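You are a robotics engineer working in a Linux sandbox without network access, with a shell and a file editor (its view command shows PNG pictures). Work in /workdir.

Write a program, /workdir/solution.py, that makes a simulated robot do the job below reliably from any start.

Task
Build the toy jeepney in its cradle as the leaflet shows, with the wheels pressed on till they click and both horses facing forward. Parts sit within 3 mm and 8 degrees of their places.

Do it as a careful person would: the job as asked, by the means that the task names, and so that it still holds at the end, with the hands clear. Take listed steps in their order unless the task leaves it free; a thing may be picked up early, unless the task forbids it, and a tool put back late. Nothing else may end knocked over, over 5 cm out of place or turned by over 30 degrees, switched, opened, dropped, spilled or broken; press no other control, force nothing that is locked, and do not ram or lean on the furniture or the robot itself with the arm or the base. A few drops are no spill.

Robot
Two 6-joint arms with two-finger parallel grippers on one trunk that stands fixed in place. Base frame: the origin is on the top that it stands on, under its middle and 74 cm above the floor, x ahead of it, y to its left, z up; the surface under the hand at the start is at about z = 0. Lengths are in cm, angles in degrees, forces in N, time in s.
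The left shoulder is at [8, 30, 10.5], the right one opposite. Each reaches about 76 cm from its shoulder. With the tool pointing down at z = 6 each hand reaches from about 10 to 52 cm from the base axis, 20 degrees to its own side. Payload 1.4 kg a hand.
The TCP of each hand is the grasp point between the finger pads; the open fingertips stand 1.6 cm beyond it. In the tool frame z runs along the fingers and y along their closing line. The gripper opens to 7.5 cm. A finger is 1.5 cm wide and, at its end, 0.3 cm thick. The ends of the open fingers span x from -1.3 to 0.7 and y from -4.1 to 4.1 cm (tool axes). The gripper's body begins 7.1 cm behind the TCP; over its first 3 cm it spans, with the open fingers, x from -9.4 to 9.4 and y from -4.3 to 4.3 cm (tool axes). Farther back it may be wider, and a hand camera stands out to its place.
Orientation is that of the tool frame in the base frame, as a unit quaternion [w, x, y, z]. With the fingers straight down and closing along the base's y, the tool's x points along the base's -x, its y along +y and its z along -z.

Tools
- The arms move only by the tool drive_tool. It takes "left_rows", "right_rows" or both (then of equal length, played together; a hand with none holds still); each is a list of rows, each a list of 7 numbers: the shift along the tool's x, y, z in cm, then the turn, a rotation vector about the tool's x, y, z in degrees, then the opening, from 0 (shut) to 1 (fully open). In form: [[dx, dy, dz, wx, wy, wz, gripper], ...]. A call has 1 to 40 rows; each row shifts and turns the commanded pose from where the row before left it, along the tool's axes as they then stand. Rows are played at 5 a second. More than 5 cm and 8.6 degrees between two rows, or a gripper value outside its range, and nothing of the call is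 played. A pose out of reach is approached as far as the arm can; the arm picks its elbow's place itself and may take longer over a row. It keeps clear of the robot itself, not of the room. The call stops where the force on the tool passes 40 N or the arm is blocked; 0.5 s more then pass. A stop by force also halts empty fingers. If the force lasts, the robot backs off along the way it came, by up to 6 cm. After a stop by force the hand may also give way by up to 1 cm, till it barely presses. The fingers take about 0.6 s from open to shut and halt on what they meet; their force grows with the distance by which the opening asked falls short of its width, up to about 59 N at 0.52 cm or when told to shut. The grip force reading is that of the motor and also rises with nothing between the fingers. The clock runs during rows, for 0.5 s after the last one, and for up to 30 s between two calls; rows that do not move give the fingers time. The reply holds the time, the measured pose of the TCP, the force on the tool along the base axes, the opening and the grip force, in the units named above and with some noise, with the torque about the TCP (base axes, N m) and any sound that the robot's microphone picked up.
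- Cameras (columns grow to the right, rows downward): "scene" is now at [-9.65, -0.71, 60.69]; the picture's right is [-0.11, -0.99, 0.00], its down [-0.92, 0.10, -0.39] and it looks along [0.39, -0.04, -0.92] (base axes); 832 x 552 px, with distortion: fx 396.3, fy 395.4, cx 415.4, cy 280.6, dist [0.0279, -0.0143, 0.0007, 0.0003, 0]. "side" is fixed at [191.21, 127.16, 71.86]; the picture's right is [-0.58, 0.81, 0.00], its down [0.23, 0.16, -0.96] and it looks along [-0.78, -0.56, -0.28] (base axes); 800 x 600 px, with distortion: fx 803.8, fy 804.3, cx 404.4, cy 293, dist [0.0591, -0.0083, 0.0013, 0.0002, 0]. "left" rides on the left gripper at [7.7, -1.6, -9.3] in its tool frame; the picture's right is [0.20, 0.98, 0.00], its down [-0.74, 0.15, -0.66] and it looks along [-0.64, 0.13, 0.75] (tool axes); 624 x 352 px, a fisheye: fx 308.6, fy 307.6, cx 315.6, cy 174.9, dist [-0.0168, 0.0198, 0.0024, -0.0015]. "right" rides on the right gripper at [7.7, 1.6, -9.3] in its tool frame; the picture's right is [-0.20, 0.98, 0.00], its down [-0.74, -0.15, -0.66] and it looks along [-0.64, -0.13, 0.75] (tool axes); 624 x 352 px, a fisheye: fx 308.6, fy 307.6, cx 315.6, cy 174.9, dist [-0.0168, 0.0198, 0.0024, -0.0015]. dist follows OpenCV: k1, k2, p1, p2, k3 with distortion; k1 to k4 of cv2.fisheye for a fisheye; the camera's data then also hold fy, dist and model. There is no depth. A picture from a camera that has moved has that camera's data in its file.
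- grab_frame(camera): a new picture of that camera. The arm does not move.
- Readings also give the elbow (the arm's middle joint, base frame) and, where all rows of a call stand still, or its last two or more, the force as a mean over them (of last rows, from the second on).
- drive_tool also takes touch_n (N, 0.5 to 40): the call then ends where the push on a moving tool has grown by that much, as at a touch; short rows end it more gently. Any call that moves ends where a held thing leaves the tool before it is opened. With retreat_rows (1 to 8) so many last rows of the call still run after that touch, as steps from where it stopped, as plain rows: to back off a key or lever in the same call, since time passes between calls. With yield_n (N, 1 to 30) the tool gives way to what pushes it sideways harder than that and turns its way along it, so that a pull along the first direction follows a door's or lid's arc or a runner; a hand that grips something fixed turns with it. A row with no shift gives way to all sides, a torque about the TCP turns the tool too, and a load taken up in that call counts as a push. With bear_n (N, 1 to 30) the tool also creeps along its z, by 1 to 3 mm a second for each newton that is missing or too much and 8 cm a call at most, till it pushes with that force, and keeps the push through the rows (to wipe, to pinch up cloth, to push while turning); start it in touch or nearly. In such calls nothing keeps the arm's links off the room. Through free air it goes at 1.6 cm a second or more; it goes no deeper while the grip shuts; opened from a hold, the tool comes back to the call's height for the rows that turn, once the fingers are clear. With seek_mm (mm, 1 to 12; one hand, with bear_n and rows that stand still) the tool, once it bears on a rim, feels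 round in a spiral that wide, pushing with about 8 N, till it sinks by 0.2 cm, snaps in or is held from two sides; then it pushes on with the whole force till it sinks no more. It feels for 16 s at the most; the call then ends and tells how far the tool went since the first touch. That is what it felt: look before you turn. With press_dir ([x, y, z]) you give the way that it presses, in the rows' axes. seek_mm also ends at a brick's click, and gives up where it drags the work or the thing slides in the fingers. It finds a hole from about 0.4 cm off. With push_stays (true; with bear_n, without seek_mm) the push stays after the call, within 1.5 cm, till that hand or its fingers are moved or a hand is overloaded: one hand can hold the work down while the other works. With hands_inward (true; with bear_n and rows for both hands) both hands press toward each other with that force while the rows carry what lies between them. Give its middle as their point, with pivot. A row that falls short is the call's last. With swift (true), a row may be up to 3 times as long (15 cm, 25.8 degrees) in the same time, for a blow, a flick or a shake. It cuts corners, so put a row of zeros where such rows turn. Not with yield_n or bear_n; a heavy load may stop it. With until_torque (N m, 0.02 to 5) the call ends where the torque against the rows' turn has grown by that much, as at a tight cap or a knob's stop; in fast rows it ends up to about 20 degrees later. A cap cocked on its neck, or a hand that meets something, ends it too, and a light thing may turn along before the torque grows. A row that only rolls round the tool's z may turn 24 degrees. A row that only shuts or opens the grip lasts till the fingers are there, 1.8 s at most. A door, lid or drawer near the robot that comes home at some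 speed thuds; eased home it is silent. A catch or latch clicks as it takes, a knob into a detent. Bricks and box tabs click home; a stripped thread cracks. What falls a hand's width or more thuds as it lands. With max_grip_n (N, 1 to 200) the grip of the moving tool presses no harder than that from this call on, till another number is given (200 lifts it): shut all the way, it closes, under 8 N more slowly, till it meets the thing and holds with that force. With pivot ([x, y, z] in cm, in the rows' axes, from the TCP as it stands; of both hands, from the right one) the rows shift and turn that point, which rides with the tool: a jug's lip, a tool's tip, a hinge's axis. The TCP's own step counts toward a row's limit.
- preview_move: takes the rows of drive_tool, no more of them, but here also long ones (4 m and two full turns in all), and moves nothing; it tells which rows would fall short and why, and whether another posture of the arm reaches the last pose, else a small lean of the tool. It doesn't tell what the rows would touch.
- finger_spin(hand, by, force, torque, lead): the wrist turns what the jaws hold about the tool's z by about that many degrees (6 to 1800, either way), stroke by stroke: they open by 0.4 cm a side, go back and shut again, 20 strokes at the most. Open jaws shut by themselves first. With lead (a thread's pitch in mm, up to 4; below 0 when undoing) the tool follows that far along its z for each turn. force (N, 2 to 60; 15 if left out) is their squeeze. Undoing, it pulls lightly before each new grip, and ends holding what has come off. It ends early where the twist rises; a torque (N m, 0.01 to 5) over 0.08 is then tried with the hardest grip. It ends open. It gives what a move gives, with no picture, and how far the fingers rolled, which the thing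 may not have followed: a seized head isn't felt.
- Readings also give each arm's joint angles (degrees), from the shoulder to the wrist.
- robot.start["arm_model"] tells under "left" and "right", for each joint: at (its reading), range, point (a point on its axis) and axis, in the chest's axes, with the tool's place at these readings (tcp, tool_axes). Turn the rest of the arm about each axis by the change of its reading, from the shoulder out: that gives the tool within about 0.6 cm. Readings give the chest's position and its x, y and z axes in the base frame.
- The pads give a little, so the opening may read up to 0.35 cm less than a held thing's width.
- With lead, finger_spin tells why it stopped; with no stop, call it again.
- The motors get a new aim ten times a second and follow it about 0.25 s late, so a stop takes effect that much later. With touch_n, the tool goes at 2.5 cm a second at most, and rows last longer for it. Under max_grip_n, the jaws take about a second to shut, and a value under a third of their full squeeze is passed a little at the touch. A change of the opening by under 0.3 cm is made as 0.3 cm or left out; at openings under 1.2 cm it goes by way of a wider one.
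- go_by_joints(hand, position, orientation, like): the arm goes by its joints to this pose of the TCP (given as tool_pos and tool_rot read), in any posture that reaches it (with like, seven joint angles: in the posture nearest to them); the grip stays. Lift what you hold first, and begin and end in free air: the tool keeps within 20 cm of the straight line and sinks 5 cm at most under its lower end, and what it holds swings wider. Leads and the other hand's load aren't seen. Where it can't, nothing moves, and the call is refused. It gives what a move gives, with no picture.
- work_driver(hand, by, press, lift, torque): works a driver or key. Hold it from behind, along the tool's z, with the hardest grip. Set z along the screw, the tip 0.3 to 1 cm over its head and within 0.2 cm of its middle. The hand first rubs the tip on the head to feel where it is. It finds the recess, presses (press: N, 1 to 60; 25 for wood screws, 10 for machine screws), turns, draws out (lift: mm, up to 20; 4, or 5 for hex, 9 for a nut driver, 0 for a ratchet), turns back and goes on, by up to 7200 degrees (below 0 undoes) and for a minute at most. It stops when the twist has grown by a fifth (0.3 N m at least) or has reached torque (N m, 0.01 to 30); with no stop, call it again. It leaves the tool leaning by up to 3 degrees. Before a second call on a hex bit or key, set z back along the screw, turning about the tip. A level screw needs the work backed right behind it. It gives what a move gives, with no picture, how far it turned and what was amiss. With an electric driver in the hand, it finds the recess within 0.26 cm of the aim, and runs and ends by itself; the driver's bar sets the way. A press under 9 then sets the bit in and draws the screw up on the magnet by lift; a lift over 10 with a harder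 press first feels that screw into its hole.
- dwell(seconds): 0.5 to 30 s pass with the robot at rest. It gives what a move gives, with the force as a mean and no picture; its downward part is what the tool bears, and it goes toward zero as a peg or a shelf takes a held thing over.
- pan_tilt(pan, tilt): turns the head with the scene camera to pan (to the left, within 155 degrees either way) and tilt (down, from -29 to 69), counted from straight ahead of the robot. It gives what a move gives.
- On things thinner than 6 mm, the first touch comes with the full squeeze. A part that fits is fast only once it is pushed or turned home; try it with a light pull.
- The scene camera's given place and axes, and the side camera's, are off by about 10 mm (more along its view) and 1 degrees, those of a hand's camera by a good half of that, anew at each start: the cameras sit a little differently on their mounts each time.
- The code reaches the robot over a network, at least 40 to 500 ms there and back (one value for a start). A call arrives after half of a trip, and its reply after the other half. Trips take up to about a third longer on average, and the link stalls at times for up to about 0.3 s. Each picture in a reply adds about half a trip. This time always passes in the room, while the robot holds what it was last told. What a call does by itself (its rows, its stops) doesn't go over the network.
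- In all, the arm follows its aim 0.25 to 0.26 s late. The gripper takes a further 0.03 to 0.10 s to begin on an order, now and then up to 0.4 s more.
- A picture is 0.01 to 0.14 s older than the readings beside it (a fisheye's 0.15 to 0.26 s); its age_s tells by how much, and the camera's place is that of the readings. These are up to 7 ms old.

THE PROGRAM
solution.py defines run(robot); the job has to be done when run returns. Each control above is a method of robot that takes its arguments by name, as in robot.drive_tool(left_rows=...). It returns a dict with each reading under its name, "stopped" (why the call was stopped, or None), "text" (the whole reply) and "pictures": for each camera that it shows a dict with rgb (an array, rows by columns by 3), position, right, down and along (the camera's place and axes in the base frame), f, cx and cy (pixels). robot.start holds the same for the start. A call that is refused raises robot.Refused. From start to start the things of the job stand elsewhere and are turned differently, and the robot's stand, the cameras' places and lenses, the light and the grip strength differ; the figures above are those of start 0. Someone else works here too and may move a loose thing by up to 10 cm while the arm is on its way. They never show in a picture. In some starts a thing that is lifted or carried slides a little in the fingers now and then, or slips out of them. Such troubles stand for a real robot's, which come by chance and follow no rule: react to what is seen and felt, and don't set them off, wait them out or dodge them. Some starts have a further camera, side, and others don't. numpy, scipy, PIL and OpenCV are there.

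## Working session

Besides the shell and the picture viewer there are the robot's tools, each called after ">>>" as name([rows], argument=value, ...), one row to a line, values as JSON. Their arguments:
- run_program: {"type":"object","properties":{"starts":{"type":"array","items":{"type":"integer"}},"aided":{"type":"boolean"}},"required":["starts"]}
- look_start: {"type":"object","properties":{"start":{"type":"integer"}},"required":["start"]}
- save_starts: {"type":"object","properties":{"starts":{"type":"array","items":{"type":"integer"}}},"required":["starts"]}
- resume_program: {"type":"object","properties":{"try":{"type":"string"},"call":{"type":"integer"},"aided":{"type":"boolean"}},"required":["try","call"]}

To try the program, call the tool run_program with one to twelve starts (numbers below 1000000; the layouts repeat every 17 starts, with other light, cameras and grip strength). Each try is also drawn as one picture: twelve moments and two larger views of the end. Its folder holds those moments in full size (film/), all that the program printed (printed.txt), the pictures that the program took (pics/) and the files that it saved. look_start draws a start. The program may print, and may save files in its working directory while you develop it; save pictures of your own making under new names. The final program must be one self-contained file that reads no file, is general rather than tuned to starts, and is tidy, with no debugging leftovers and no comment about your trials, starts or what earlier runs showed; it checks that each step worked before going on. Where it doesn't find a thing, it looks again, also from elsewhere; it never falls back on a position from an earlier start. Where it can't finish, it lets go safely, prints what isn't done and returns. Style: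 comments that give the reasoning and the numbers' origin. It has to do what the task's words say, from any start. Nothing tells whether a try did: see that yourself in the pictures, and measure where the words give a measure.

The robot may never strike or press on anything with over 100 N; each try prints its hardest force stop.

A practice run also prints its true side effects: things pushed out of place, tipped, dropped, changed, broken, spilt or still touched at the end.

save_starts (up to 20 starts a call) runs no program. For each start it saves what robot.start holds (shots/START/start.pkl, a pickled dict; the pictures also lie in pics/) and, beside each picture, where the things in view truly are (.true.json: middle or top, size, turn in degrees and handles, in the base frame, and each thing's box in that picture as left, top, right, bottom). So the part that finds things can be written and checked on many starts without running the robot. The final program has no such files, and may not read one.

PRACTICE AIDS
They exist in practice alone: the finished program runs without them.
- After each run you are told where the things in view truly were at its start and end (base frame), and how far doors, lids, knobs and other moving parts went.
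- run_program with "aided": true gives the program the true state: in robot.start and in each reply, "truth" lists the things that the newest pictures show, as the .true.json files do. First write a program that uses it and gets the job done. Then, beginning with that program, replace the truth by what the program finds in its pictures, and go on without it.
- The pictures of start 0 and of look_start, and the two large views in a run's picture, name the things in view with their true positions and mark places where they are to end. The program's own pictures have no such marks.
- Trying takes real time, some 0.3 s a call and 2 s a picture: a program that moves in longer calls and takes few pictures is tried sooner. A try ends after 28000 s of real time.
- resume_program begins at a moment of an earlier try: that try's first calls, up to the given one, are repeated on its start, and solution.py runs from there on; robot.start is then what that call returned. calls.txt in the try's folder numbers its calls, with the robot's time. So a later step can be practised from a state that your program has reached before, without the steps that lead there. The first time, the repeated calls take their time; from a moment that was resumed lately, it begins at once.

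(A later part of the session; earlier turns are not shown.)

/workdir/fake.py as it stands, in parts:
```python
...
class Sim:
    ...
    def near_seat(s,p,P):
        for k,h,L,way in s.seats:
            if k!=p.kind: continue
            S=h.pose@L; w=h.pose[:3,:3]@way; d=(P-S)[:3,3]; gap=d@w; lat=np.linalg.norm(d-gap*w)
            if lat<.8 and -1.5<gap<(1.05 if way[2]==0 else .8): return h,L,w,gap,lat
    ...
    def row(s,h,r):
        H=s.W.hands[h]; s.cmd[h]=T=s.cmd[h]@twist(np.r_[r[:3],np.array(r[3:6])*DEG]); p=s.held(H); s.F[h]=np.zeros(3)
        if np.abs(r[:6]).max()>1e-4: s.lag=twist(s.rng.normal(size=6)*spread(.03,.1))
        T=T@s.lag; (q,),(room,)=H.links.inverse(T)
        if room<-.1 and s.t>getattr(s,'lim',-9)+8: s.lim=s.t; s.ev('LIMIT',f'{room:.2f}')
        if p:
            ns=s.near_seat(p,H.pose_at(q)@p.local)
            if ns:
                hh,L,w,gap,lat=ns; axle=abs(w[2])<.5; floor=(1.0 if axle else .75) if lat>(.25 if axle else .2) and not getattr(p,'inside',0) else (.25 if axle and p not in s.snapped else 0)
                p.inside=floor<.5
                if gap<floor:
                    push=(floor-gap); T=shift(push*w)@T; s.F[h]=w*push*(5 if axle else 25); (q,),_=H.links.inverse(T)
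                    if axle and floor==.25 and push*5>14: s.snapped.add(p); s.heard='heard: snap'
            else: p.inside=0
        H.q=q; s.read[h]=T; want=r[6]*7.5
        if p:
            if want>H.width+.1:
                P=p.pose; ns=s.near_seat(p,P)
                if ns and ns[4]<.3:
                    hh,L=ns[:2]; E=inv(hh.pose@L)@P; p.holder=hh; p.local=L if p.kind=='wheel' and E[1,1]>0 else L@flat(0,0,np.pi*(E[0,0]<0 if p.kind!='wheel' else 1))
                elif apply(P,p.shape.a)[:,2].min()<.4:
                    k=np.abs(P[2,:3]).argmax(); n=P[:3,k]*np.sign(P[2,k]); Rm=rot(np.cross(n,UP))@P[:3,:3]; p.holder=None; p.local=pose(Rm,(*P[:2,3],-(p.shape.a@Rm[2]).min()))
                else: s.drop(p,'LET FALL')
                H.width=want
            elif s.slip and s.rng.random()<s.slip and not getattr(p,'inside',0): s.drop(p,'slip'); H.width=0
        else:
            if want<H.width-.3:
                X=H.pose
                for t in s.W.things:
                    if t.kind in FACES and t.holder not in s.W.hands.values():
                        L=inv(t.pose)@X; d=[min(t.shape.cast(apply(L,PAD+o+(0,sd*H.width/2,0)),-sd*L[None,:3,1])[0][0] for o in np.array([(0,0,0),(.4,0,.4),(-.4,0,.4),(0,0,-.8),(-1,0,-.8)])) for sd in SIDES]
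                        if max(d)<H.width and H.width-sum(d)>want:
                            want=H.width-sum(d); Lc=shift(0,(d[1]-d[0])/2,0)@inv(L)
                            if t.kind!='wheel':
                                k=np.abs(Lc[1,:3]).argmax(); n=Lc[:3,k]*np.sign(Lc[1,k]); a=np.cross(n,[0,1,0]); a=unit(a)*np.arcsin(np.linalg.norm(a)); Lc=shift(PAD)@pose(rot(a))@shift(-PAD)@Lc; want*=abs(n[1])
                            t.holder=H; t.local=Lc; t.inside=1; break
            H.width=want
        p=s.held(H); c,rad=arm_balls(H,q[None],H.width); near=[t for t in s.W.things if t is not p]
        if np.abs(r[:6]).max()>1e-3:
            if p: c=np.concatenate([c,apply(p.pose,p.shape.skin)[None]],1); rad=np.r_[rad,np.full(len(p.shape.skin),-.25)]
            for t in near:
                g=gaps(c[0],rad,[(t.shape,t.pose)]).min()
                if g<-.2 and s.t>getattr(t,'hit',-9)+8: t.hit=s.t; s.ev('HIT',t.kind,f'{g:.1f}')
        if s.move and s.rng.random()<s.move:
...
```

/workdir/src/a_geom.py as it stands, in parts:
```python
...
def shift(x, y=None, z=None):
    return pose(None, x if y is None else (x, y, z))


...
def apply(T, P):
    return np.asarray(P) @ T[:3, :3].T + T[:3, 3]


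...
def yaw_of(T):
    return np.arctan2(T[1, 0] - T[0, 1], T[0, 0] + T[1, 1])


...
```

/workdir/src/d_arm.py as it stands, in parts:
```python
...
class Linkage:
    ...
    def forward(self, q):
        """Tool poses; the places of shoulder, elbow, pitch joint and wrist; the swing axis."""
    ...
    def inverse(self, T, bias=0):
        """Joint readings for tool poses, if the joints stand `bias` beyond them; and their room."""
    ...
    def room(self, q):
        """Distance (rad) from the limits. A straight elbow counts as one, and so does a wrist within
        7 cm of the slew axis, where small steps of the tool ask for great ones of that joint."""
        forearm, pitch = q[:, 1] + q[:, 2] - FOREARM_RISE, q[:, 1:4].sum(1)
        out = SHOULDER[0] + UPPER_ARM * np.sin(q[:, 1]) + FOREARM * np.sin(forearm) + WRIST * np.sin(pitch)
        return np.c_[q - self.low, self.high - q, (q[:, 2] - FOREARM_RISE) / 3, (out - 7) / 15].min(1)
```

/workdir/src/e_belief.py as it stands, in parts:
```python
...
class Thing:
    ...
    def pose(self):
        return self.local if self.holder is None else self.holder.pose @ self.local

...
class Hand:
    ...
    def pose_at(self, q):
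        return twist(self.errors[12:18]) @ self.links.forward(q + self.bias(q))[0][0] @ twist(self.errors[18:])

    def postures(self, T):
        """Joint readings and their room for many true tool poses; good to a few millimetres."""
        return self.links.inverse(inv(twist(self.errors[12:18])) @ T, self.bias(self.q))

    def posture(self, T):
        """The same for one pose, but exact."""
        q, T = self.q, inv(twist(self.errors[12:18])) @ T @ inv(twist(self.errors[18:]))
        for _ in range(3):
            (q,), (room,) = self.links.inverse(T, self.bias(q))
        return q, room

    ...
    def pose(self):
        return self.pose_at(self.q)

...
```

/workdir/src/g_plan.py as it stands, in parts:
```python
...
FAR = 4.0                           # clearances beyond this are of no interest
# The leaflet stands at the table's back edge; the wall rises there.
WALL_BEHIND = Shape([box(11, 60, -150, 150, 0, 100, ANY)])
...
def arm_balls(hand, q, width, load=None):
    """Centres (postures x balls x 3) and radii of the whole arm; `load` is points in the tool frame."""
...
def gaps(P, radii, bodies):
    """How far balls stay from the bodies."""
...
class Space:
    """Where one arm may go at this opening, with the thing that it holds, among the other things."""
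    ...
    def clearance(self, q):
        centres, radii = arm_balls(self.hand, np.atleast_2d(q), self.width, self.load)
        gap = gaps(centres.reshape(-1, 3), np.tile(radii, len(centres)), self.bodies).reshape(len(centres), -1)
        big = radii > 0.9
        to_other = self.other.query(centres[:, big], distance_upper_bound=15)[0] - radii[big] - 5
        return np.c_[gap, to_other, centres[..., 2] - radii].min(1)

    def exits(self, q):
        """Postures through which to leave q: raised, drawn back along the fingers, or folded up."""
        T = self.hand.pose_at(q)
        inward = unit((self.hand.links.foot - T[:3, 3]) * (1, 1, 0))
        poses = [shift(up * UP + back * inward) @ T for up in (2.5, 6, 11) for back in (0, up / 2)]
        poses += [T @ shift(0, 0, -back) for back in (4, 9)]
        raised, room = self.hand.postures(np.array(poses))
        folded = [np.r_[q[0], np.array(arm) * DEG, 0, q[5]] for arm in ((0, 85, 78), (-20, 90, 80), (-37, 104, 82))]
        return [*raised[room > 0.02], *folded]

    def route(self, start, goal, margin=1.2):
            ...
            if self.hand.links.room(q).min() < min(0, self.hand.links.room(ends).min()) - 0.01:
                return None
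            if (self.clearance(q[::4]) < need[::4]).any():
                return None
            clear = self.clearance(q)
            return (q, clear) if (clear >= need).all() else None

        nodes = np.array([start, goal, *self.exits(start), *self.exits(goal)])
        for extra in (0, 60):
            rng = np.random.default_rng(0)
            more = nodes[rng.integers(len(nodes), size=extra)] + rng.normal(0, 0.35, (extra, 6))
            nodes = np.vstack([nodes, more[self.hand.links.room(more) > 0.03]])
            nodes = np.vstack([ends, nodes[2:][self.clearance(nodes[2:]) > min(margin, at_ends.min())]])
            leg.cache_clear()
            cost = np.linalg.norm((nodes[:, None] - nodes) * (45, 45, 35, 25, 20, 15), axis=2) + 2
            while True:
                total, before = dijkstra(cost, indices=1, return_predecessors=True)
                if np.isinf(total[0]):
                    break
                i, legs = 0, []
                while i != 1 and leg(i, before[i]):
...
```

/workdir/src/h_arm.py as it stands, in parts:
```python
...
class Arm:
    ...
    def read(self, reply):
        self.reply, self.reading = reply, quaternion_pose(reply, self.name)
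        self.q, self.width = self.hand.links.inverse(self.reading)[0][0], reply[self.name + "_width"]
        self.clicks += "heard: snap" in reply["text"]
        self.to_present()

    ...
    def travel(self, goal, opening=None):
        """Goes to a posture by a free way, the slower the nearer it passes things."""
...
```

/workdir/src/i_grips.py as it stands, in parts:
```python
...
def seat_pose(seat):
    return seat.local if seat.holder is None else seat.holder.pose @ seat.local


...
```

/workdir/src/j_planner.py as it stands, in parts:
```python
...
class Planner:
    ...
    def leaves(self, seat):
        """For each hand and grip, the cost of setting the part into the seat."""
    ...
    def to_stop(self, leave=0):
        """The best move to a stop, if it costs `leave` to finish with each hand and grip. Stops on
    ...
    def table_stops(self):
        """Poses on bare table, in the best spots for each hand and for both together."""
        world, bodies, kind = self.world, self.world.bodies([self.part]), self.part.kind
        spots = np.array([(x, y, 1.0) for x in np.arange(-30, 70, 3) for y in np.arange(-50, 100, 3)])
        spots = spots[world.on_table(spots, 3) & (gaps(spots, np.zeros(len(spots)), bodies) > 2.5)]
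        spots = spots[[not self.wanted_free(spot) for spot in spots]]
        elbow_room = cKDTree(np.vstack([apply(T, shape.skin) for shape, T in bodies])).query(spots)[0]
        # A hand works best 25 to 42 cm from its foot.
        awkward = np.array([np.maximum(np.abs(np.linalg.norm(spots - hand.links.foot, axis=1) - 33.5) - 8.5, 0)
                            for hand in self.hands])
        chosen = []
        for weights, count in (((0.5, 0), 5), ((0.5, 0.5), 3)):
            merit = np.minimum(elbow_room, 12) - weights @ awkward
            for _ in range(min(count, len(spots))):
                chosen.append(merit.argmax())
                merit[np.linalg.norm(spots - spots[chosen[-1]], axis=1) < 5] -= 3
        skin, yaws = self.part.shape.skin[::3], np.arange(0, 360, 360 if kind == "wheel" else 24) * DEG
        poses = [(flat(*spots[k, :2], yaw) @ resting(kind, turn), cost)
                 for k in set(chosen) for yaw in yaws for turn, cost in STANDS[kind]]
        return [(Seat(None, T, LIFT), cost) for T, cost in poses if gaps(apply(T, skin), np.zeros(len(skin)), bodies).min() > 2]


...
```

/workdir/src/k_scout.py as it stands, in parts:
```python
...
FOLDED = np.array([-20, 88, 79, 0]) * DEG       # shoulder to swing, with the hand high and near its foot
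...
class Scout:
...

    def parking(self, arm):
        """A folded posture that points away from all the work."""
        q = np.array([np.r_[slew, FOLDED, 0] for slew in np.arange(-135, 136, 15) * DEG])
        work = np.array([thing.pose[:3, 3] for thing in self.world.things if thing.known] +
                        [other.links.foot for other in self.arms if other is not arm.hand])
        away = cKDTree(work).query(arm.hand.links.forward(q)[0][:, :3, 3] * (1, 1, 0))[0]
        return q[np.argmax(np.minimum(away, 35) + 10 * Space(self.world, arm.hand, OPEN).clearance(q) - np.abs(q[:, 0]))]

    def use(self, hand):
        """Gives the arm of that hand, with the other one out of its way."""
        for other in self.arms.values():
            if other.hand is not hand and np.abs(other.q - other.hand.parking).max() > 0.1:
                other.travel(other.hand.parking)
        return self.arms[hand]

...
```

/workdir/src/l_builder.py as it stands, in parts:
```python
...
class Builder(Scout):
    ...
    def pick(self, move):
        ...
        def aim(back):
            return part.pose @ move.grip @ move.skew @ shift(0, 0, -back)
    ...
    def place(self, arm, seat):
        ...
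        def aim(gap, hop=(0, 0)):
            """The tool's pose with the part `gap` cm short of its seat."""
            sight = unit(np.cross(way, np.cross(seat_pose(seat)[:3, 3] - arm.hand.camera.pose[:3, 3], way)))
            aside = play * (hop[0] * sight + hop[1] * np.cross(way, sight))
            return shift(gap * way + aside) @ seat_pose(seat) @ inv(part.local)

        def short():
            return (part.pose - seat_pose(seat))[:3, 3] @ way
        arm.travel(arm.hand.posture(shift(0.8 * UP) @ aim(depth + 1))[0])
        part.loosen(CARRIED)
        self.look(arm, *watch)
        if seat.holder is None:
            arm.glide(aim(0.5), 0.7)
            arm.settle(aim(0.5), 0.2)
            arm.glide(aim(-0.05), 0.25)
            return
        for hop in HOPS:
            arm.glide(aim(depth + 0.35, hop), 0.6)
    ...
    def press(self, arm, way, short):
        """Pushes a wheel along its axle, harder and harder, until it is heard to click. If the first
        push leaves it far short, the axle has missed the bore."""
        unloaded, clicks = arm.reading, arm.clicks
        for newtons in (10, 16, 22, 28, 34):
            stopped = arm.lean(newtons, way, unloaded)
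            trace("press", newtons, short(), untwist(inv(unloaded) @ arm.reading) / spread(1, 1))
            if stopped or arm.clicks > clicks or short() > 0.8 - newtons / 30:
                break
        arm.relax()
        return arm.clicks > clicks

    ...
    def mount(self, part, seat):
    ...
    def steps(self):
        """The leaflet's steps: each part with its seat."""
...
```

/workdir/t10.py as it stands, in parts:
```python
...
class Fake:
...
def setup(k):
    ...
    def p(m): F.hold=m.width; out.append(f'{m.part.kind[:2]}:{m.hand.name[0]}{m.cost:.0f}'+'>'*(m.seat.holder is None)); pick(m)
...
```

```bash
cd /workdir; sed -i "s/' | '.join(S.events),flush/' | '.join(S.events)[:600],flush/; s/if room<-.1: s.ev('LIMIT',room)/if room<-.1 and s.t>getattr(s,'lim',-9)+8: s.lim=s.t; s.ev('LIMIT',f'{room:.2f}')/" fake.py; grep -v LIMIT /tmp/fk/1/log.txt | cut -c1-220 | sed -n 1,90p; cat o1.txt
```

```text
   1    1.9   0.0m r rows 6  lag 0.01 0.02 -0.02 | 0.0 -0.0 0.1 F 0 0 0 w 7.5  
   2    3.8   0.0m l rows 6  lag -0.03 0.02 -0.04 | -0.0 -0.0 -0.1 F 0 0 0 w 7.5  
   3    6.5   0.0m l rows 10  lag 0.03 -0.01 -0.02 | -0.2 0.1 -0.0 F 0 0 0 w 7.5  
   5    8.5   0.0m l rows 4  lag 0.03 -0.00 0.01 | -0.0 0.1 -0.1 F 0 0 0 w 7.5  
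   7   10.5   0.0m l rows 4  lag 0.00 -0.02 0.03 | 0.1 -0.1 0.1 F 0 0 0 w 7.5  
   9   12.5   0.0m l rows 4  lag 0.01 -0.02 0.02 | 0.2 -0.0 0.1 F 0 0 0 w 1.2  
  11   14.5   0.0m l rows 4  lag 0.02 0.04 0.01 | 0.0 -0.1 0.2 F 0 0 0 w 1.2  
  13   16.5   0.0m l rows 4  lag -0.03 -0.00 0.00 | 0.1 -0.1 -0.1 F 0 0 0 w 1.2  
  15   18.5   0.0m l rows 4  lag -0.03 -0.00 -0.01 | 0.0 -0.0 -0.3 F 0 0 0 w 1.2  
  17   20.5   0.0m l rows 4  lag 0.01 0.02 0.02 | -0.0 0.1 0.2 F 0 0 0 w 1.2  
  18   20.5   0.1m   fit chassis 33 36 4 0.83/16.0
  18   20.5   0.1m   fit chassis 33 36 4 0.82/18.1
  18   20.5   0.1m   fit left board 22 49 7 0.80/17.3
  18   20.5   0.1m   fit left board 22 49 7 0.78/16.8
  18   20.5   0.1m   fit right board 29 15 -1 0.76/19.3
  18   20.5   0.1m   fit right board 29 15 -1 0.83/21.1
  18   20.5   0.2m   fit leaflet 60 38 0 0.90/18.2
  18   20.5   0.2m   fit leaflet 60 38 0 0.92/16.2
  18   20.5   0.2m   fit roof 45 -3 94 0.62/7.4
  18   20.5   0.2m   fit roof 45 -4 95 0.73/8.7
  18   20.5   0.2m   fit bonnet 37 81 36 0.87/11.2
  18   20.5   0.2m   fit bonnet 37 81 36 0.85/10.2
  18   20.5   0.2m   fit bench 12 68 112 1.01/13.4
  18   20.5   0.2m   fit bench 21 75 117 1.00/12.6
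  18   20.5   0.2m   fit bench 21 75 115 1.00/12.4
  18   20.5   0.2m   fit bench 21 75 116 0.99/9.5
  18   20.5   0.2m   fit sign 37 27 103 1.04/7.7
  18   20.5   0.2m   fit sign 37 27 102 1.04/8.1
CHECKPOINT 0 call 18
  18   20.5   0.3m MOVE wheel left cost 2.4 grip -0.00 0.05 0.90 | -127.3 127.3 -0.0 skew 0 0 0 to chassis
  19   22.3   0.3m r rows 3  lag -0.01 -0.01 0.02 | 0.0 0.0 -0.0 F 0 0 0 w 7.5  
  20   30.2   0.3m l rows 36  lag 0.02 0.07 -0.02 | 0.1 -0.2 0.0 F 0 0 0 w 5.56  
  21   30.2   0.3m   look hand 0.98/0.1/754, left board 0.92/1.6/932, wheel 1.03/0.2/328 || true -16.1 9.3 3.0 yaw 5 err -0.01 -0.04 -0.00
  22   32.2   0.3m l rows 4  lag 0.01 0.01 0.06 | -0.1 -0.1 0.0 F 0 0 0 w 5.56  
  23   32.2   0.3m   look hand 1.01/0.2/744, left board 0.96/0.4/1012, wheel 1.03/0.2/411, chassis 0.93/0.7/141 || true -16.1 9.3 3.0 yaw 5 err -0.05 -0.00 0.01
  24   34.4   0.3m l rows 5  lag 0.01 0.02 0.01 | 0.0 -0.1 -0.0 F 0 0 0 w 5.56  
  25   35.5   0.3m l rows 2  lag 0.01 0.02 0.01 | 0.0 -0.1 -0.0 F 0 0 0 w 4.34  
  25   35.5   0.3m   gripped 4.34 of 4.36 off 0.01 -0.02 0.05 | -0.1 -0.0 0.1
  26   37.2   0.3m l rows 5  lag 0.07 -0.00 0.01 | -0.0 0.0 0.0 F 0 0 0 w 4.34  
  27   37.2   0.3m   look hand 0.97/0.1/612, wheel 0.89/0.3/536, chassis 0.96/0.3/181, left board 0.94/0.2/928 || true -16.1 9.3 4.5 yaw 5 err -0.05 -0.00 0.01
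  28   40.4   0.3m l rows 10  lag -0.02 0.00 -0.02 | -0.2 0.0 -0.1 F 0 0 0 w 4.34  
  29   40.4   0.3m   look hand 0.98/0.1/609, wheel 0.77/0.3/379, chassis 0.87/0.8/876, left board 0.94/0.4/741 || true -8.9 7.1 3.8 yaw -0 err -0.05 0.01 -0.01
  30   42.2   0.3m l rows 3  lag -0.03 -0.05 -0.01 | -0.1 0.2 0.1 F 0 0 0 w 4.34  
  31   42.2   0.4m   look hand 1.00/0.1/558, wheel 0.75/0.3/242, chassis 0.89/0.2/1017, left board 0.91/0.1/524 || true -9.0 6.5 3.0 yaw 0 err -0.05 0.01 -0.01
  31   42.2   0.4m   hover -0.05 1.39 0.01 | 0.2 0.1 0.2 in hand 0.05 0.01 0.86 | 127.1 -127.4 -0.1
  32   44.6   0.4m l rows 6  lag -0.05 0.01 -0.01 | 0.2 -0.0 0.1 F 0 0 0 w 4.34  
  32   44.6   0.4m   seated 0.05 0.58 -0.00 | -0.2 0.3 0.1 in hand 0.05 0.01 0.86 | 127.1 -127.4 -0.1
   SIM HIT chassis -0.9
  33   46.5   0.4m l rows 6  lag -0.04 -0.03 0.00 | -0.1 0.1 0.0 F 0 0 0 w 4.34  
  33   46.5   0.4m    press 10 -2.21 2.73 0.49 -0.44 -0.40 6.54 -2.59
  34   48.8   0.4m l rows 8  lag -0.04 -0.01 -0.02 | -0.1 0.1 0.1 F 0 0 0 w 4.34  
  34   48.8   0.4m    press 16 -6.34 6.86 1.01 -0.92 -1.74 10.06 -4.40
  35   51.3   0.4m l rows 9  lag 0.00 -0.07 -0.09 | 0.1 -0.1 -0.0 F 0 0 0 w 4.34  
  35   51.3   0.4m    press 22 -11.33 11.92 1.83 -1.58 -2.78 13.61 -5.45
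  36   53.8   0.4m l rows 9  lag -0.02 0.07 0.01 | 0.2 0.0 0.1 F 0 0 0 w 4.34  
  36   53.8   0.4m    press 28 -16.44 17.27 2.35 -2.89 -2.46 16.75 -6.53
   SIM HIT wheel -0.2
  37   56.9   0.4m l rows 12  lag -0.00 0.06 0.03 | 0.0 0.2 -0.0 F 0 0 0 w 4.34  
  37   56.9   0.4m    press 34 -22.58 23.78 0.98 -5.90 2.76 25.18 -7.69
  38   58.0   0.4m l rows 2  lag 0.00 -0.04 -0.00 | -0.1 0.1 -0.1 F 0 0 0 w 4.34  
  39   66.7   0.4m l rows 40  lag -0.01 0.04 0.06 | -0.1 0.1 -0.1 F 0 0 0 w 4.34  
   SIM HIT chassis -0.3
   SIM HIT panel -0.5
  40   69.6   0.4m l rows 11  lag 0.02 -0.01 -0.01 | 0.0 -0.0 0.0 F 0 0 0 w 4.34  
  41   72.5   0.4m l rows 11  lag 0.00 0.08 0.02 | -0.1 0.0 -0.1 F 0 0 0 w 4.34  
  42   72.5   0.4m   look hand 1.00/0.1/562, wheel 0.75/0.3/248, chassis 0.89/0.4/993, left board 0.92/0.2/547 || true -8.9 6.5 3.1 yaw 0 err -0.05 0.01 -0.01
  43   74.1   0.4m l rows 2  lag 0.00 -0.00 -0.02 | 0.0 0.0 0.0 F 0 0 0 w 4.34  
  43   74.1   0.4m   hover -0.08 1.35 -0.04 | 0.0 0.1 0.1 in hand 0.05 0.01 0.86 | 127.1 -127.3 -0.2
  44   75.8   0.4m l rows 5  lag -0.01 0.07 -0.01 | -0.0 0.0 -0.1 F 0 0 0 w 4.34  
  44   75.8   0.4m   seated 0.07 0.59 0.01 | -0.0 -0.0 -0.1 in hand 0.05 0.01 0.86 | 127.1 -127.3 -0.2
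   SIM HIT chassis -0.9
  45   77.7   0.4m l rows 6  lag 0.01 -0.01 0.04 | -0.0 0.0 -0.1 F 0 0 0 w 4.34  
  45   77.7   0.4m    press 10 -2.19 2.71 0.52 -0.47 -0.68 6.63 -2.76
  46   79.8   0.4m l rows 7  lag 0.03 0.05 -0.02 | -0.0 -0.0 0.1 F 0 0 0 w 4.34  
  46   79.8   0.4m    press 16 -6.30 6.83 0.97 -0.89 -1.72 10.22 -4.51
  47   82.3   0.4m l rows 9  lag 0.02 0.06 0.01 | 0.1 0.0 0.0 F 0 0 0 w 4.34  
  47   82.3   0.4m    press 22 -11.27 11.88 1.74 -1.67 -2.60 13.33 -5.58
  48   84.8   0.4m l rows 9  lag -0.03 -0.01 -0.02 | -0.0 0.1 -0.1 F 0 0 0 w 4.34  
  48   84.8   0.4m    press 28 -16.44 17.28 2.49 -2.80 -2.30 16.73 -6.17
   SIM HIT wheel -0.2
  49   87.9   0.4m l rows 12  lag 0.03 0.03 0.00 | -0.1 0.1 0.1 F 0 0 0 w 4.34  
  49   87.9   0.4m    press 34 -22.70 23.88 0.85 -6.14 2.96 25.72 -8.35
  50   89.0   0.4m l rows 2  lag 0.00 0.00 -0.04 | -0.0 -0.2 -0.1 F 0 0 0 w 4.34  
  51   97.7   0.4m l rows 40  lag 0.01 -0.01 -0.05 | -0.3 -0.0 0.0 F 0 0 0 w 4.34  
   SIM HIT chassis -0.2
   SIM HIT panel -0.6
  52  100.8   0.4m l rows 12  lag -0.01 -0.04 -0.01 | 0.1 -0.1 -0.1 F 0 0 0 w 4.34  
  53  103.9   0.4m l rows 12  lag 0.04 0.02 -0.02 | 0.1 0.1 -0.1 F 0 0 0 w 4.34  
  54  103.9   0.4m   look hand 1.00/0.1/572, wheel 0.74/0.2/258, chassis 0.87/0.2/991, left board 0.90/0.2/564 || true -9.0 6.5 3.2 yaw 0 err -0.04 0.02 -0.02
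  55  105.5   0.4m l rows 2  lag -0.01 -0.02 0.04 | -0.1 0.0 0.0 F 0 0 0 w 4.34  
11 45s robot 265s [75, -90] wh:l1 wh:l3 wh:l1 wh:l1 be:l8 be:l9 wi:l1 bo:l9 pa:l0 pa:l0 ro:l0 si:l2 ho:l0 ho:l2
15 475s robot 53s [135, -135] wh:l1 wh:l1 wh:l1 wh:l1 wh:l1 wh:l1 wh:l1 wh:l1 wh:l1 wh:l1 [wheel no free way] wh:l2 wh:l2 wh:l2 wh:l2 wh:l2 wh:l2 wh:l2 wh:l2 wh:l2 wh:l2 [wheel no free way] wh:l1 wh:l1 wh:l1 wh:l1 wh:l1 wh:l1 wh:l1 wh:l1 wh:l1 wh:l1 [wheel no free way] wh:l1 wh:l1 wh:l1 wh:l1 wh:l1 wh:l1 wh:l1 wh:l1 wh:l1 wh:l1 [wheel no free way] be:l8 be:l8 be:l8 be:l8 be:l8 be:l8 be:l8 be:l8 be:l8 be:l8 [bench no free way] be:l1 be:l1 be:l1 be:l1 be:l1 be:l1 be:l1 be:l1 be:l1 be:l1 [bench no free way] wi:l1 wi:l1 wi:l1 wi:l1 wi:l1 wi:l1 wi:l1 wi:l1 wi:l1 wi:l1 [windscreen no free way] bo:l8 bo:l8 bo:l8 bo:l8 bo:l8 bo:l8 bo:l8 bo:l8 bo:l8 bo:l8 [bonnet no free way] pa:l0 pa:l0 pa:l0 pa:l0 pa:l0 pa:l0 pa:l0 pa:l0 pa:l0 pa:l0 [panel no free way] pa:l0 pa:l0 pa:l0 pa:l0 pa:l0 pa:l0 pa:l0 pa:l0 pa:l0 pa:l0 [panel no free way] ro:r5> ro:l0 ro:l0 ro:l0 ro:l0 ro:l0 ro:l0 ro:l0 ro:l0 ro:l0 [roof no free way] si:l1 si:l1 si:l1 si:l1 si:l1 si:l1 si:l1 si:l1 si:l1 si:l1 [sign no free way] ho:l0 ho:l0 ho:l0 ho:l0 ho:l0 ho:l0 ho:l0 ho:l0 ho:l0 ho:l0 [horse no free way] ho:l2 ho:l2 ho:l2 ho:l2 ho:l2 ho:l2 ho:l2 ho:l2 ho:l2 ho:l2 [horse no free way]
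```

```bash
cd /workdir; export OMP_NUM_THREADS=1 OPENBLAS_NUM_THREADS=1; python - <<'EOF'
s=open('fake.py').read()
a=s.index("        if p:\n            ns=s.near_seat(p,H.pose_at(q)@p.local)"); b=s.index("        H.q=q; s.read[h]=T")
s=s[:a]+'''        if p:
            if getattr(p,'touch',None):
                T0,w,axle,fl=p.touch; push=-(apply(T,PAD)-apply(T0,PAD))@w
                if push>0:
                    s.F[h]=w*push*(4 if axle else 25)
                    if axle and fl==.25 and push*4>14 and p not in s.snapped: s.snapped.add(p); s.heard='heard: snap'; T0=shift(-.25*w)@T0; p.touch=(T0,w,axle,0)
                    T=T0; (q,),_=H.links.inverse(T)
                else: p.touch=None
            ns=None if getattr(p,'touch',None) else s.near_seat(p,H.pose_at(q)@p.local)
            if ns:
                hh,L,w,gap,lat=ns; axle=abs(w[2])<.5; floor=(1.0 if axle else .75) if lat>(.25 if axle else .2) and not getattr(p,'inside',0) else (.25 if axle and p not in s.snapped else 0)
                p.inside=floor<.5
                if gap<floor:
                    push=(floor-gap); T=shift(push*w)@T; s.F[h]=w*push*(4 if axle else 25); (q,),_=H.links.inverse(T); p.touch=(T,w,axle,floor)
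            elif not getattr(p,'touch',None): p.inside=0
'''+s[b:]
s=s.replace("t.inside=1; break","t.inside=1; t.touch=None; break")
open('fake.py','w').write(s)
EOF
(timeout 570 python fake.py 1 > o1.txt 2>&1 &) ; cat > t16.py <<'EOF'
from t10 import *
os.chdir('/tmp')
F,B=setup(15)
for a in B.arms.values():
    S=Space(B.world,a.hand,OPEN); print(a.name,a.q/DEG,a.hand.parking/DEG,a.hand.links.foot,a.hand.links.low/DEG,a.hand.links.high/DEG)
    q=np.array([np.r_[s*DEG,FOLDED,0] for s in range(-135,136,15)]); print(S.clearance(q))
for t in B.world.things:
    if t.holder is None: print(t.kind,t.pose[:2,3],yaw_of(t.pose)/DEG)
EOF
python t16.py; sleep 200; cat o1.txt
```

```text
left [ 58.97 -20.    88.    79.     0.    58.62] [135. -20.  88.  79.   0.   0.] [ 6. 30.  0.] [-173.  -88.    2.  -88.  -88. -118.] [148. 118. 175.  88.  88. 118.]
[4.   1.1  1.51 3.81 4.   4.   4.   4.   4.   4.   4.   4.   4.   4.   4.   4.   4.   4.   4.  ]
right [ 12.11 -20.    88.    79.    -0.    11.88] [-135.  -20.   88.   79.    0.    0.] [  6. -30.   0.] [-148.  -88.    2.  -88.  -88. -118.] [173. 118. 175.  88.  88. 118.]
[ 4.    3.7  -1.73 -5.85 -8.38 -9.14 -9.   -8.83 -6.88 -3.26  1.77  4.    4.    4.    4.    3.81  1.51  1.1   4.  ]
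chassis [36.1 20.4] -45.0
left board [51.59 35.06] -41.0
right board [22.65  4.8 ] -42.0
leaflet [55.3  0.7] -50.0
roof [ 14.6 -13.3] 145.0
bonnet [56.5 60.9] -76.0
bench [68.4 41.9] -179.0
bench [28.9 49.7] -66.0
sign [21.6 33.3] 145.0
1 MISSING wheel 166s robot 464s rss 223MB 106:LET FALL wheel (-90, 0, 0)
```

```bash
cd /workdir; grep -n -B22 -A6 "LET FALL" /tmp/fk/1/log.txt | cut -c1-200; grep -c look /tmp/fk/1/log.txt; grep -E "SETBACK|MOVE|LEFT" /tmp/fk/1/log.txt | cut -c1-150
```

```text
84-  58   86.1   0.6m   look hand 0.92/0.1/731, right board 0.95/0.4/854, wheel 1.01/0.2/349, sign 1.03/0.4/123 || true -11.2 -15.8 3.0 yaw 177 err -0.05 0.01 -0.00
85-  59   88.1   0.6m l rows 4  lag 0.00 0.06 -0.03 | 0.0 -0.0 0.1 F 0 0 0 w 5.56  
86-  60   88.1   0.6m   look hand 0.96/0.1/692, right board 0.94/0.1/884, wheel 1.02/0.3/405, sign 1.04/0.1/135 || true -11.2 -15.8 3.0 yaw 177 err -0.05 0.01 -0.00
87-  61   90.3   0.6m l rows 5  lag 0.02 -0.01 0.04 | -0.0 -0.0 0.0 F 0 0 0 w 5.56  
88-  62   91.4   0.6m l rows 2  lag 0.02 -0.01 0.04 | -0.0 -0.0 0.0 F 0 0 0 w 4.34  
89-  62   91.4   0.6m   gripped 4.34 of 4.36 off -0.01 0.07 -0.08 | 0.0 -0.0 0.0
90-  63   93.1   0.6m l rows 5  lag 0.00 0.01 -0.02 | 0.0 -0.0 0.0 F 0 0 0 w 4.34  
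91-  64   93.1   0.6m   look hand 0.96/0.1/608, wheel 0.86/0.2/522, right board 0.94/0.1/888, sign 1.04/0.2/118 || true -11.1 -15.8 4.4 yaw 177 err -0.05 0.01 -0.00
92-  65   95.3   0.6m l rows 5  lag 0.05 -0.02 0.03 | 0.1 -0.2 -0.0 F 0 0 0 w 4.34  
93-  66   95.3   0.7m   look hand 0.95/0.1/618, wheel 0.85/0.3/519, chassis 0.91/0.2/902, right board 0.90/0.3/425, sign 1.03/0.2/183 || true -8.9 -7.2 3.8 yaw -180 err -0.05 -0.01 -0.01
94-  67   97.1   0.7m l rows 3  lag 0.04 -0.00 -0.01 | -0.0 0.0 -0.1 F 0 0 0 w 4.34  
95-  68   97.1   0.7m   look hand 0.96/0.1/603, wheel 0.79/0.3/372, chassis 0.90/0.1/1049, right board 0.91/0.2/436, sign 1.02/0.1/121 || true -8.9 -6.5 3.0 yaw -180 err -0.05 -0.01 -0.01
96-  68   97.1   0.7m   hover 0.02 1.40 -0.05 | 0.2 -0.2 0.0 in hand 0.05 0.00 0.99 | 127.1 -127.2 -0.5
97-  69   99.5   0.7m l rows 6  lag 0.01 0.03 -0.02 | -0.0 0.3 -0.1 F 0 0 0 w 4.34  
98-  69   99.5   0.7m   seated 0.03 0.59 -0.00 | 0.3 0.0 -0.0 in hand 0.05 0.00 0.99 | 127.1 -127.2 -0.5
99-  70  101.0   0.7m l rows 4  lag 1.52 -0.26 -0.19 | 0.4 3.8 -0.1 F 0 -6 0 w 4.34  
100-  70  101.0   0.7m    press 10 0.24 0.29 -0.23 -0.20 0.34 2.08 -0.11
101-  71  102.5   0.7m l rows 4  lag 3.25 -0.68 -0.39 | 1.2 7.1 -0.1 F 0 -13 0 w 4.34  
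102-  71  102.5   0.7m    press 16 0.24 0.29 -0.23 -0.20 0.34 2.08 -0.11
103-  72  104.0   0.7m l rows 4  lag 4.50 -1.15 -0.61 | 2.1 9.7 0.0 F 0 -18 0 w 4.34  heard: snap
104-  72  104.0   0.7m    press 22 0.01 0.54 -0.22 -0.20 0.34 2.08 -0.11
105-  73  105.5   0.7m l rows 4  lag 0.03 -0.00 0.02 | -0.0 -0.1 0.0 F 0 0 0 w 4.34  
106:   SIM LET FALL wheel (-90, 0, 0)
107-  74  107.8   0.7m l rows 8  lag -0.04 0.06 0.01 | 0.1 0.0 0.0 F 0 0 0 w 5.14  
108-  75  107.8   0.7m   look hand 0.94/0.1/680, chassis 0.88/0.1/1183, sign 1.04/0.4/172 
109-CHECKPOINT 3 call 75
110-  75  107.8   1.0m MOVE sign left cost 5.0 grip 0.00 0.10 2.60 | 127.3 127.3 -0.0 skew 0 0 0 to table
111-  76  112.0   1.0m l rows 15  lag -0.01 0.01 0.03 | -0.1 0.0 0.1 F 0 0 0 w 4.0  
112-  77  112.0   1.0m   look hand 0.92/0.1/617, sign 1.02/0.2/123, chassis 0.89/0.2/1285, right board 0.82/0.1/273 || true 5.8 -8.6 1.3 yaw 100 err -0.05 0.00 -0.01
116
  18   20.5   0.3m MOVE wheel left cost 2.4 grip -0.00 0.05 0.90 | -127.3 127.3 -0.0 skew 0 0 0 to chassis
  37   51.8   0.4m MOVE wheel left cost 0.8 grip -0.00 0.05 0.90 | -127.3 127.3 -0.0 skew 0 0 0 to chassis
  56   78.1   0.6m MOVE wheel left cost 0.6 grip -0.00 0.05 0.90 | -127.3 127.3 -0.0 skew 0 0 0 to chassis
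  75  107.8   1.0m MOVE sign left cost 5.0 grip 0.00 0.10 2.60 | 127.3 127.3 -0.0 skew 0 0 0 to table
  91  130.8   1.0m   LEFT sign 0.00 0.07 -0.01 | -0.0 0.1 -0.0
  91  130.8   1.1m MOVE wheel left cost 0.8 grip 0.00 0.05 0.90 | -127.3 127.3 0.0 skew 0 0 0 to chassis
 111  157.0   1.2m MOVE bench left cost 0.8 grip -0.10 0.00 2.55 | 0.0 180.0 0.0 skew 0 0 0 to chassis
 130  187.5   1.3m   LEFT bench 0.01 0.00 0.00 | 0.1 0.1 -0.0
 130  187.5   1.3m MOVE bench left cost 1.2 grip -0.25 0.00 2.52 | 0.0 170.0 -0.0 skew 0 0 0 to chassis
 147  212.4   1.4m   LEFT bench 0.00 -0.01 0.00 | 0.1 0.1 -0.0
 147  212.4   1.4m MOVE windscreen left cost 0.5 grip 0.00 -0.25 5.87 | -122.0 122.0 10.7 skew 0 0 0 to chassis
 165  235.4   1.5m   LEFT windscreen -0.01 -0.01 -0.00 | -0.1 -0.0 -0.1
 165  235.4   1.6m MOVE bonnet left cost 7.7 grip -0.66 0.00 2.83 | 0.0 140.0 0.0 skew 0 0 0 to table
 181  256.6   1.6m   LEFT bonnet 0.01 -0.09 0.01 | 0.0 0.0 0.3
 181  256.6   1.6m MOVE bonnet left cost 0.8 grip -2.10 0.00 3.20 | 0.0 180.0 0.0 skew 0 0 0 to chassis
 201  281.8   1.8m   LEFT bonnet 0.00 -0.00 0.00 | -0.0 -0.1 -0.0
 201  281.8   1.8m MOVE panel left cost 0.1 grip -0.25 0.00 5.87 | 0.0 170.0 0.0 skew 0 0 0 to chassis
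 219  304.2   1.9m   LEFT panel 0.00 -0.06 0.00 | -0.6 0.0 0.0
 219  304.2   1.9m MOVE panel left cost 0.1 grip -0.25 0.00 5.87 | 0.0 170.0 0.0 skew 0 0 0 to chassis
 236  325.5   2.1m   LEFT panel -0.00 -0.04 -0.00 | -0.7 0.0 0.1
 236  325.5   2.1m MOVE roof right cost 5.7 grip 0.90 0.00 2.96 | 0.0 160.0 0.0 skew 0 0 0 to table
 253  356.4   2.2m   LEFT roof 0.05 -0.01 0.04 | -0.1 -0.1 -0.1
 253  356.4   2.2m MOVE roof left cost 0.2 grip 1.05 0.00 3.02 | 0.0 170.0 0.0 skew 0 0 0 to chassis
 273  385.4   2.3m   LEFT roof -0.01 0.01 0.00 | -0.0 -0.0 0.0
 273  385.4   2.4m MOVE sign left cost 1.8 grip 0.25 -0.00 2.57 | -179.3 0.0 15.7 skew 0 0 0 to roof
 292  412.9   2.5m   LEFT sign -0.00 0.00 0.00 | 0.1 -0.0 -0.1
 292  412.9   2.5m MOVE horse left cost 0.4 grip -0.30 0.00 2.82 | 0.0 170.0 0.0 skew 0 0 0 to bonnet
 309  437.4   2.6m   LEFT horse -0.00 -0.01 0.00 | -0.3 -0.1 -0.2
 309  437.4   2.6m MOVE horse left cost 0.4 grip -0.30 0.00 2.82 | 0.0 170.0 0.0 skew 0 0 0 to bonnet
 327  463.4   2.8m   LEFT horse -0.00 -0.01 -0.00 | -0.3 -0.1 -0.2
```

View /workdir/shots/15/pics/000_scene.png

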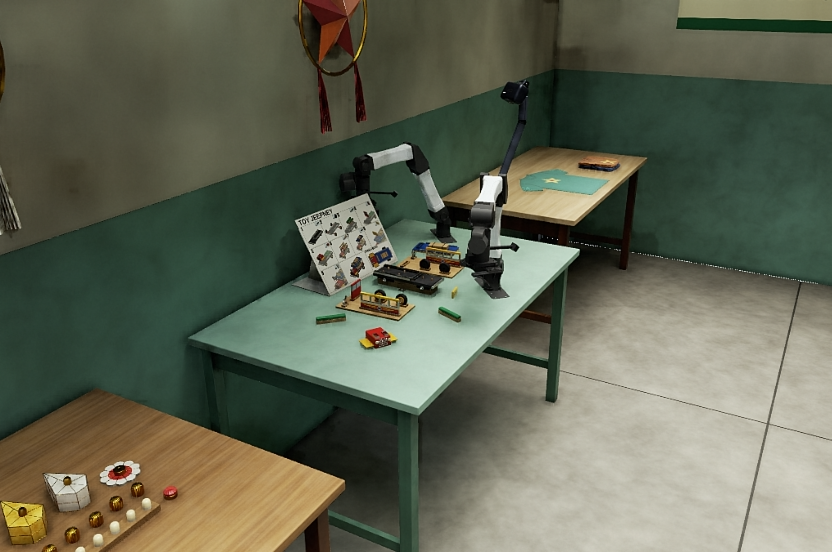

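```bash
cd /workdir; export OMP_NUM_THREADS=1 OPENBLAS_NUM_THREADS=1; python - <<'EOF'
s=open('src/k_scout.py').read()
a=s.index("    def parking(self, arm):"); b=s.index("    def use(self, hand):")
s=s[:a]+'''    def parking(self, arm):
        """A folded posture, to which the arm can swing freely, that points away from all the work."""
        q = np.array([np.r_[slew, FOLDED, 0] for slew in np.arange(-135, 136, 15) * DEG])
        work = np.array([thing.pose[:3, 3] for thing in self.world.things if thing.known] +
                        [other.links.foot for other in self.arms if other is not arm.hand])
        away = cKDTree(work).query(arm.hand.links.forward(q)[0][:, :3, 3] * (1, 1, 0))[0]
        clear, now = Space(self.world, arm.hand, OPEN).clearance(q), np.abs(q[:, 0] - arm.q[0]).argmin()
        tightest = np.array([clear[min(k, now):max(k, now) + 1].min() for k in range(len(q))])
        return q[np.argmax(np.minimum(away, 35) + 10 * tightest - np.abs(q[:, 0]))]

'''+s[b:]
open('src/k_scout.py','w').write(s)
s=open('fake.py').read()
s=s.replace("if ns and ns[4]<.3:","if ns and (ns[4]<.3 or p in s.snapped):")
open('fake.py','w').write(s)
EOF
cat > t16.py <<'EOF'
from t10 import *
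os.chdir('/tmp')
k=int(sys.argv[1]); F,B=setup(k); pick=B.pick
def p(m): F.hold=m.width; pick(m)
B.pick=p
r0=Space.route
def route(S,a,b,*x):
    r=r0(S,a,b,*x)
    if r is None:
        print('NOWAY',S.hand.name,a/DEG,b/DEG,'clear',S.clearance(np.array([a,b])),'room',S.hand.links.room(np.array([a,b]))/DEG,'exits',S.clearance(np.array(S.exits(a))),S.clearance(np.array(S.exits(b))),S.hand.pose_at(a)[:3,3],S.hand.pose_at(b)[:3,3]); 
        c,rad=arm_balls(S.hand,np.array([a,b]),S.width,S.load)
        for t in B.world.things:
            g=[gaps(x,rad,[(t.shape,t.pose)]) for x in c]
            if min(map(min,g))<1: print('  ',t.kind,[(round(x.min(),2),x.argmin(),len(x)) for x in g])
        sys.exit()
    return r
Space.route=route
for part,seat in B.steps():
    try: B.mount(part,seat)
    except Setback as e: print(e)
EOF
(python t16.py 12 > o1.txt 2>&1 &); python t16.py 14; cat o1.txt
```

```text
NOWAY right [142.08 -21.89 139.41  62.81  20.   -90.98] [74.03 54.46 40.62 64.93 -0.69  1.91] clear [1.5  0.71] room [25.19  8.95] exits [ 4.    3.9   4.    3.27  4.    4.   -1.29  1.31  4.  ] [1.06 0.67 0.71 4.   1.03 2.47 4.   4.   4.  ] [ -8.04 -21.02   4.46] [20.5  20.45  5.56]
   chassis [(np.float64(4.0), np.int64(0), 325), (np.float64(0.71), np.int64(97), 325)]
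   roof [(np.float64(-0.01), np.int64(13), 325), (np.float64(4.0), np.int64(0), 325)]
NOWAY left [ 43.88   2.7  118.22  59.08   0.   -43.12] [ 31.33  12.63 108.51  58.87   0.   -58.67] clear [ 0.88 -0.12] room [28.92 29.13] exits [3.33 3.32 4.   4.   4.   4.   4.   4.   4.   4.   4.  ] [ 0.11 -0.32  0.98  2.4   4.    4.    0.01  3.86  4.    4.    4.  ] [25.48 44.55  5.4 ] [33.2  42.15  4.7 ]
   left board [(np.float64(0.88), np.int64(116), 155), (np.float64(0.27), np.int64(126), 155)]
   wheel [(np.float64(-0.0), np.int64(135), 155), (np.float64(1.82), np.int64(47), 155)]
   windscreen [(np.float64(4.0), np.int64(0), 155), (np.float64(-0.12), np.int64(140), 155)]
```

```bash
cd /workdir; export OMP_NUM_THREADS=1 OPENBLAS_NUM_THREADS=1; python - <<'EOF'
s=open('src/g_plan.py').read()
s=s.replace('''        for extra in (0, 60):
            rng = np.random.default_rng(0)
            more = nodes[rng.integers(len(nodes), size=extra)] + rng.normal(0, 0.35, (extra, 6))
            nodes = np.vstack([nodes, more[self.hand.links.room(more) > 0.03]])
''','''        # If these don't lead through, postures with the hand rolled are added, then some at random.
        rolled = np.array([np.r_[q[0], fold, 0, roll * DEG] for q in ends for fold in FOLDS for roll in range(-90, 91, 45)])
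        for more in (rolled[:0], rolled, nodes[RANDOM.integers(len(nodes), size=60)] + RANDOM.normal(0, 0.35, (60, 6))):
            nodes = np.vstack([nodes, more[self.hand.links.room(more) > 0.03]])
''')
s=s.replace('''        folded = [np.r_[q[0], np.array(arm) * DEG, 0, q[5]] for arm in ((0, 85, 78), (-20, 90, 80), (-37, 104, 82))]
        return [*raised[room > 0.02], *folded]''','''        return [*raised[room > 0.02], *(np.r_[q[0], fold, 0, q[5]] for fold in FOLDS)]''')
s=s.replace('''# The leaflet stands at''','''FOLDS = np.array([(0, 85, 78), (-20, 90, 80), (-37, 104, 82)]) * DEG     # shoulder, elbow, pitch; the hand is high
RANDOM = np.random.default_rng(0)
# The leaflet stands at''')
open('src/g_plan.py','w').write(s)
s=open('src/l_builder.py').read()
s=s.replace('''        arm.travel(arm.hand.posture(shift(0.8 * UP) @ aim(depth + 1))[0])
''','''        q, room = arm.hand.postures(np.array([shift(up * UP) @ aim(gap) for gap, up in ((depth + 1, 0.8), (1.5, 3), (1.5, 0))]))
        arm.travel(q[np.argmax(np.minimum(Space(self.world, arm.hand, arm.width).clearance(q), 0.4) - (room < 0))])
''')
s=s.replace("if stopped or arm.clicks > clicks or short() > 0.8 - newtons / 30:","if stopped or arm.clicks > clicks or not -1.2 < short() < 0.8 - newtons / 30:")
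open('src/l_builder.py','w').write(s)
s=open('src/j_planner.py').read()
s=s.replace('''        # A hand works best 25 to 42 cm from its foot.
        awkward = np.array([np.maximum(np.abs(np.linalg.norm(spots - hand.links.foot, axis=1) - 33.5) - 8.5, 0)
                            for hand in self.hands])''','''        # A hand works best 25 to 42 cm from its foot, and in front of the head's pole.
        awkward = np.array([np.maximum(np.abs(np.linalg.norm(spots - hand.links.foot, axis=1) - 33.5) - 8.5, 0)
                            for hand in self.hands]) + np.maximum(5 - spots[:, 0], 0)''')
open('src/j_planner.py','w').write(s)
EOF
grep -n "0.8 - newtons" src/l_builder.py
(python t10.py 12 15 > o1.txt 2>&1 &); python t10.py 14 8; cut -c1-400 o1.txt
```

```text
152:            if stopped or arm.clicks > clicks or not -1.2 < short() < 0.8 - newtons / 30:
14 56s robot 361s [90, -90] wh:l1 wh:l1 wh:l1 wh:l2 be:l1 be:l17 wi:l1 bo:l6> bo:r0 pa:r1 pa:l0 ro:r6> ro:l1 si:r2 ho:r4 ho:l3
8 36s robot 267s [60, -105] wh:l1 wh:l7 wh:l1 wh:l1 wh:l1 be:l4 be:l5 wi:l3 bo:l3 pa:l0 pa:l1 ro:l2 si:l2 ho:l1 ho:l9
12 87s robot 278s [135, -15] wh:l1 wh:l1 wh:l1 wh:l1 be:l1 be:l2 wi:l1 bo:l5 pa:l0 pa:l0 ro:r5> ro:l0 si:l2 [horse there is no way to bring the horse to its place] ho:l2
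```

```bash
cd /workdir; export OMP_NUM_THREADS=1 OPENBLAS_NUM_THREADS=1; cat > t16.py <<'EOF'
from t10 import *
os.chdir('/tmp')
for k in map(int,sys.argv[1:]):
  F,B=setup(k); st=B.steps()
  for part,seat in st[:12]: part.put(seat.holder,seat.local,IN_SLOT)
  part,seat=st[12]; P=Planner(B.world,part); L=P.leaves(seat)
  print(k,'take',P.take.min(1),'leave',L.min(1),'direct',(P.take+L).min(1),part.pose[:3,3],yaw_of(part.pose)/DEG,seat_pose(seat)[:3,3],yaw_of(seat_pose(seat))/DEG)
  for h in range(2):
    print(' T',[(j,round(P.take[h,j],1)) for j in np.argsort(P.take[h])[:5]]); print(' L',[(j,round(L[h,j],1)) for j in np.argsort(L[h])[:5]])
  print(P.to_stop(L).cost)
EOF
python t16.py 12 | sed 's/np.int64//g; s/np.float64//g';  cut -c1-400 o1.txt
```

```text
12 take [0.   0.64] leave [inf inf] direct [inf inf] [38.26 13.12  0.8 ] -84.0 [15.61 33.4   8.09] 0.0
 T [((81), (0.0)), ((80), (0.1)), ((79), (0.3)), ((82), (0.4)), ((29), (0.5))]
 L [((0), (inf)), ((1), (inf)), ((2), (inf)), ((3), (inf)), ((4), (inf))]
 T [((24), (0.6)), ((23), (1.1)), ((60), (1.6)), ((22), (1.6)), ((59), (2.0))]
 L [((0), (inf)), ((1), (inf)), ((2), (inf)), ((3), (inf)), ((4), (inf))]
inf
12 87s robot 278s [135, -15] wh:l1 wh:l1 wh:l1 wh:l1 be:l1 be:l2 wi:l1 bo:l5 pa:l0 pa:l0 ro:r5> ro:l0 si:l2 [horse there is no way to bring the horse to its place] ho:l2
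15 31s robot 296s [135, 15] wh:l1 wh:l2 wh:l1 wh:l1 be:l8 be:l1 wi:l1 bo:l8 pa:l0 pa:l0 ro:r5> ro:l0 si:l1 ho:l0 ho:l2
```

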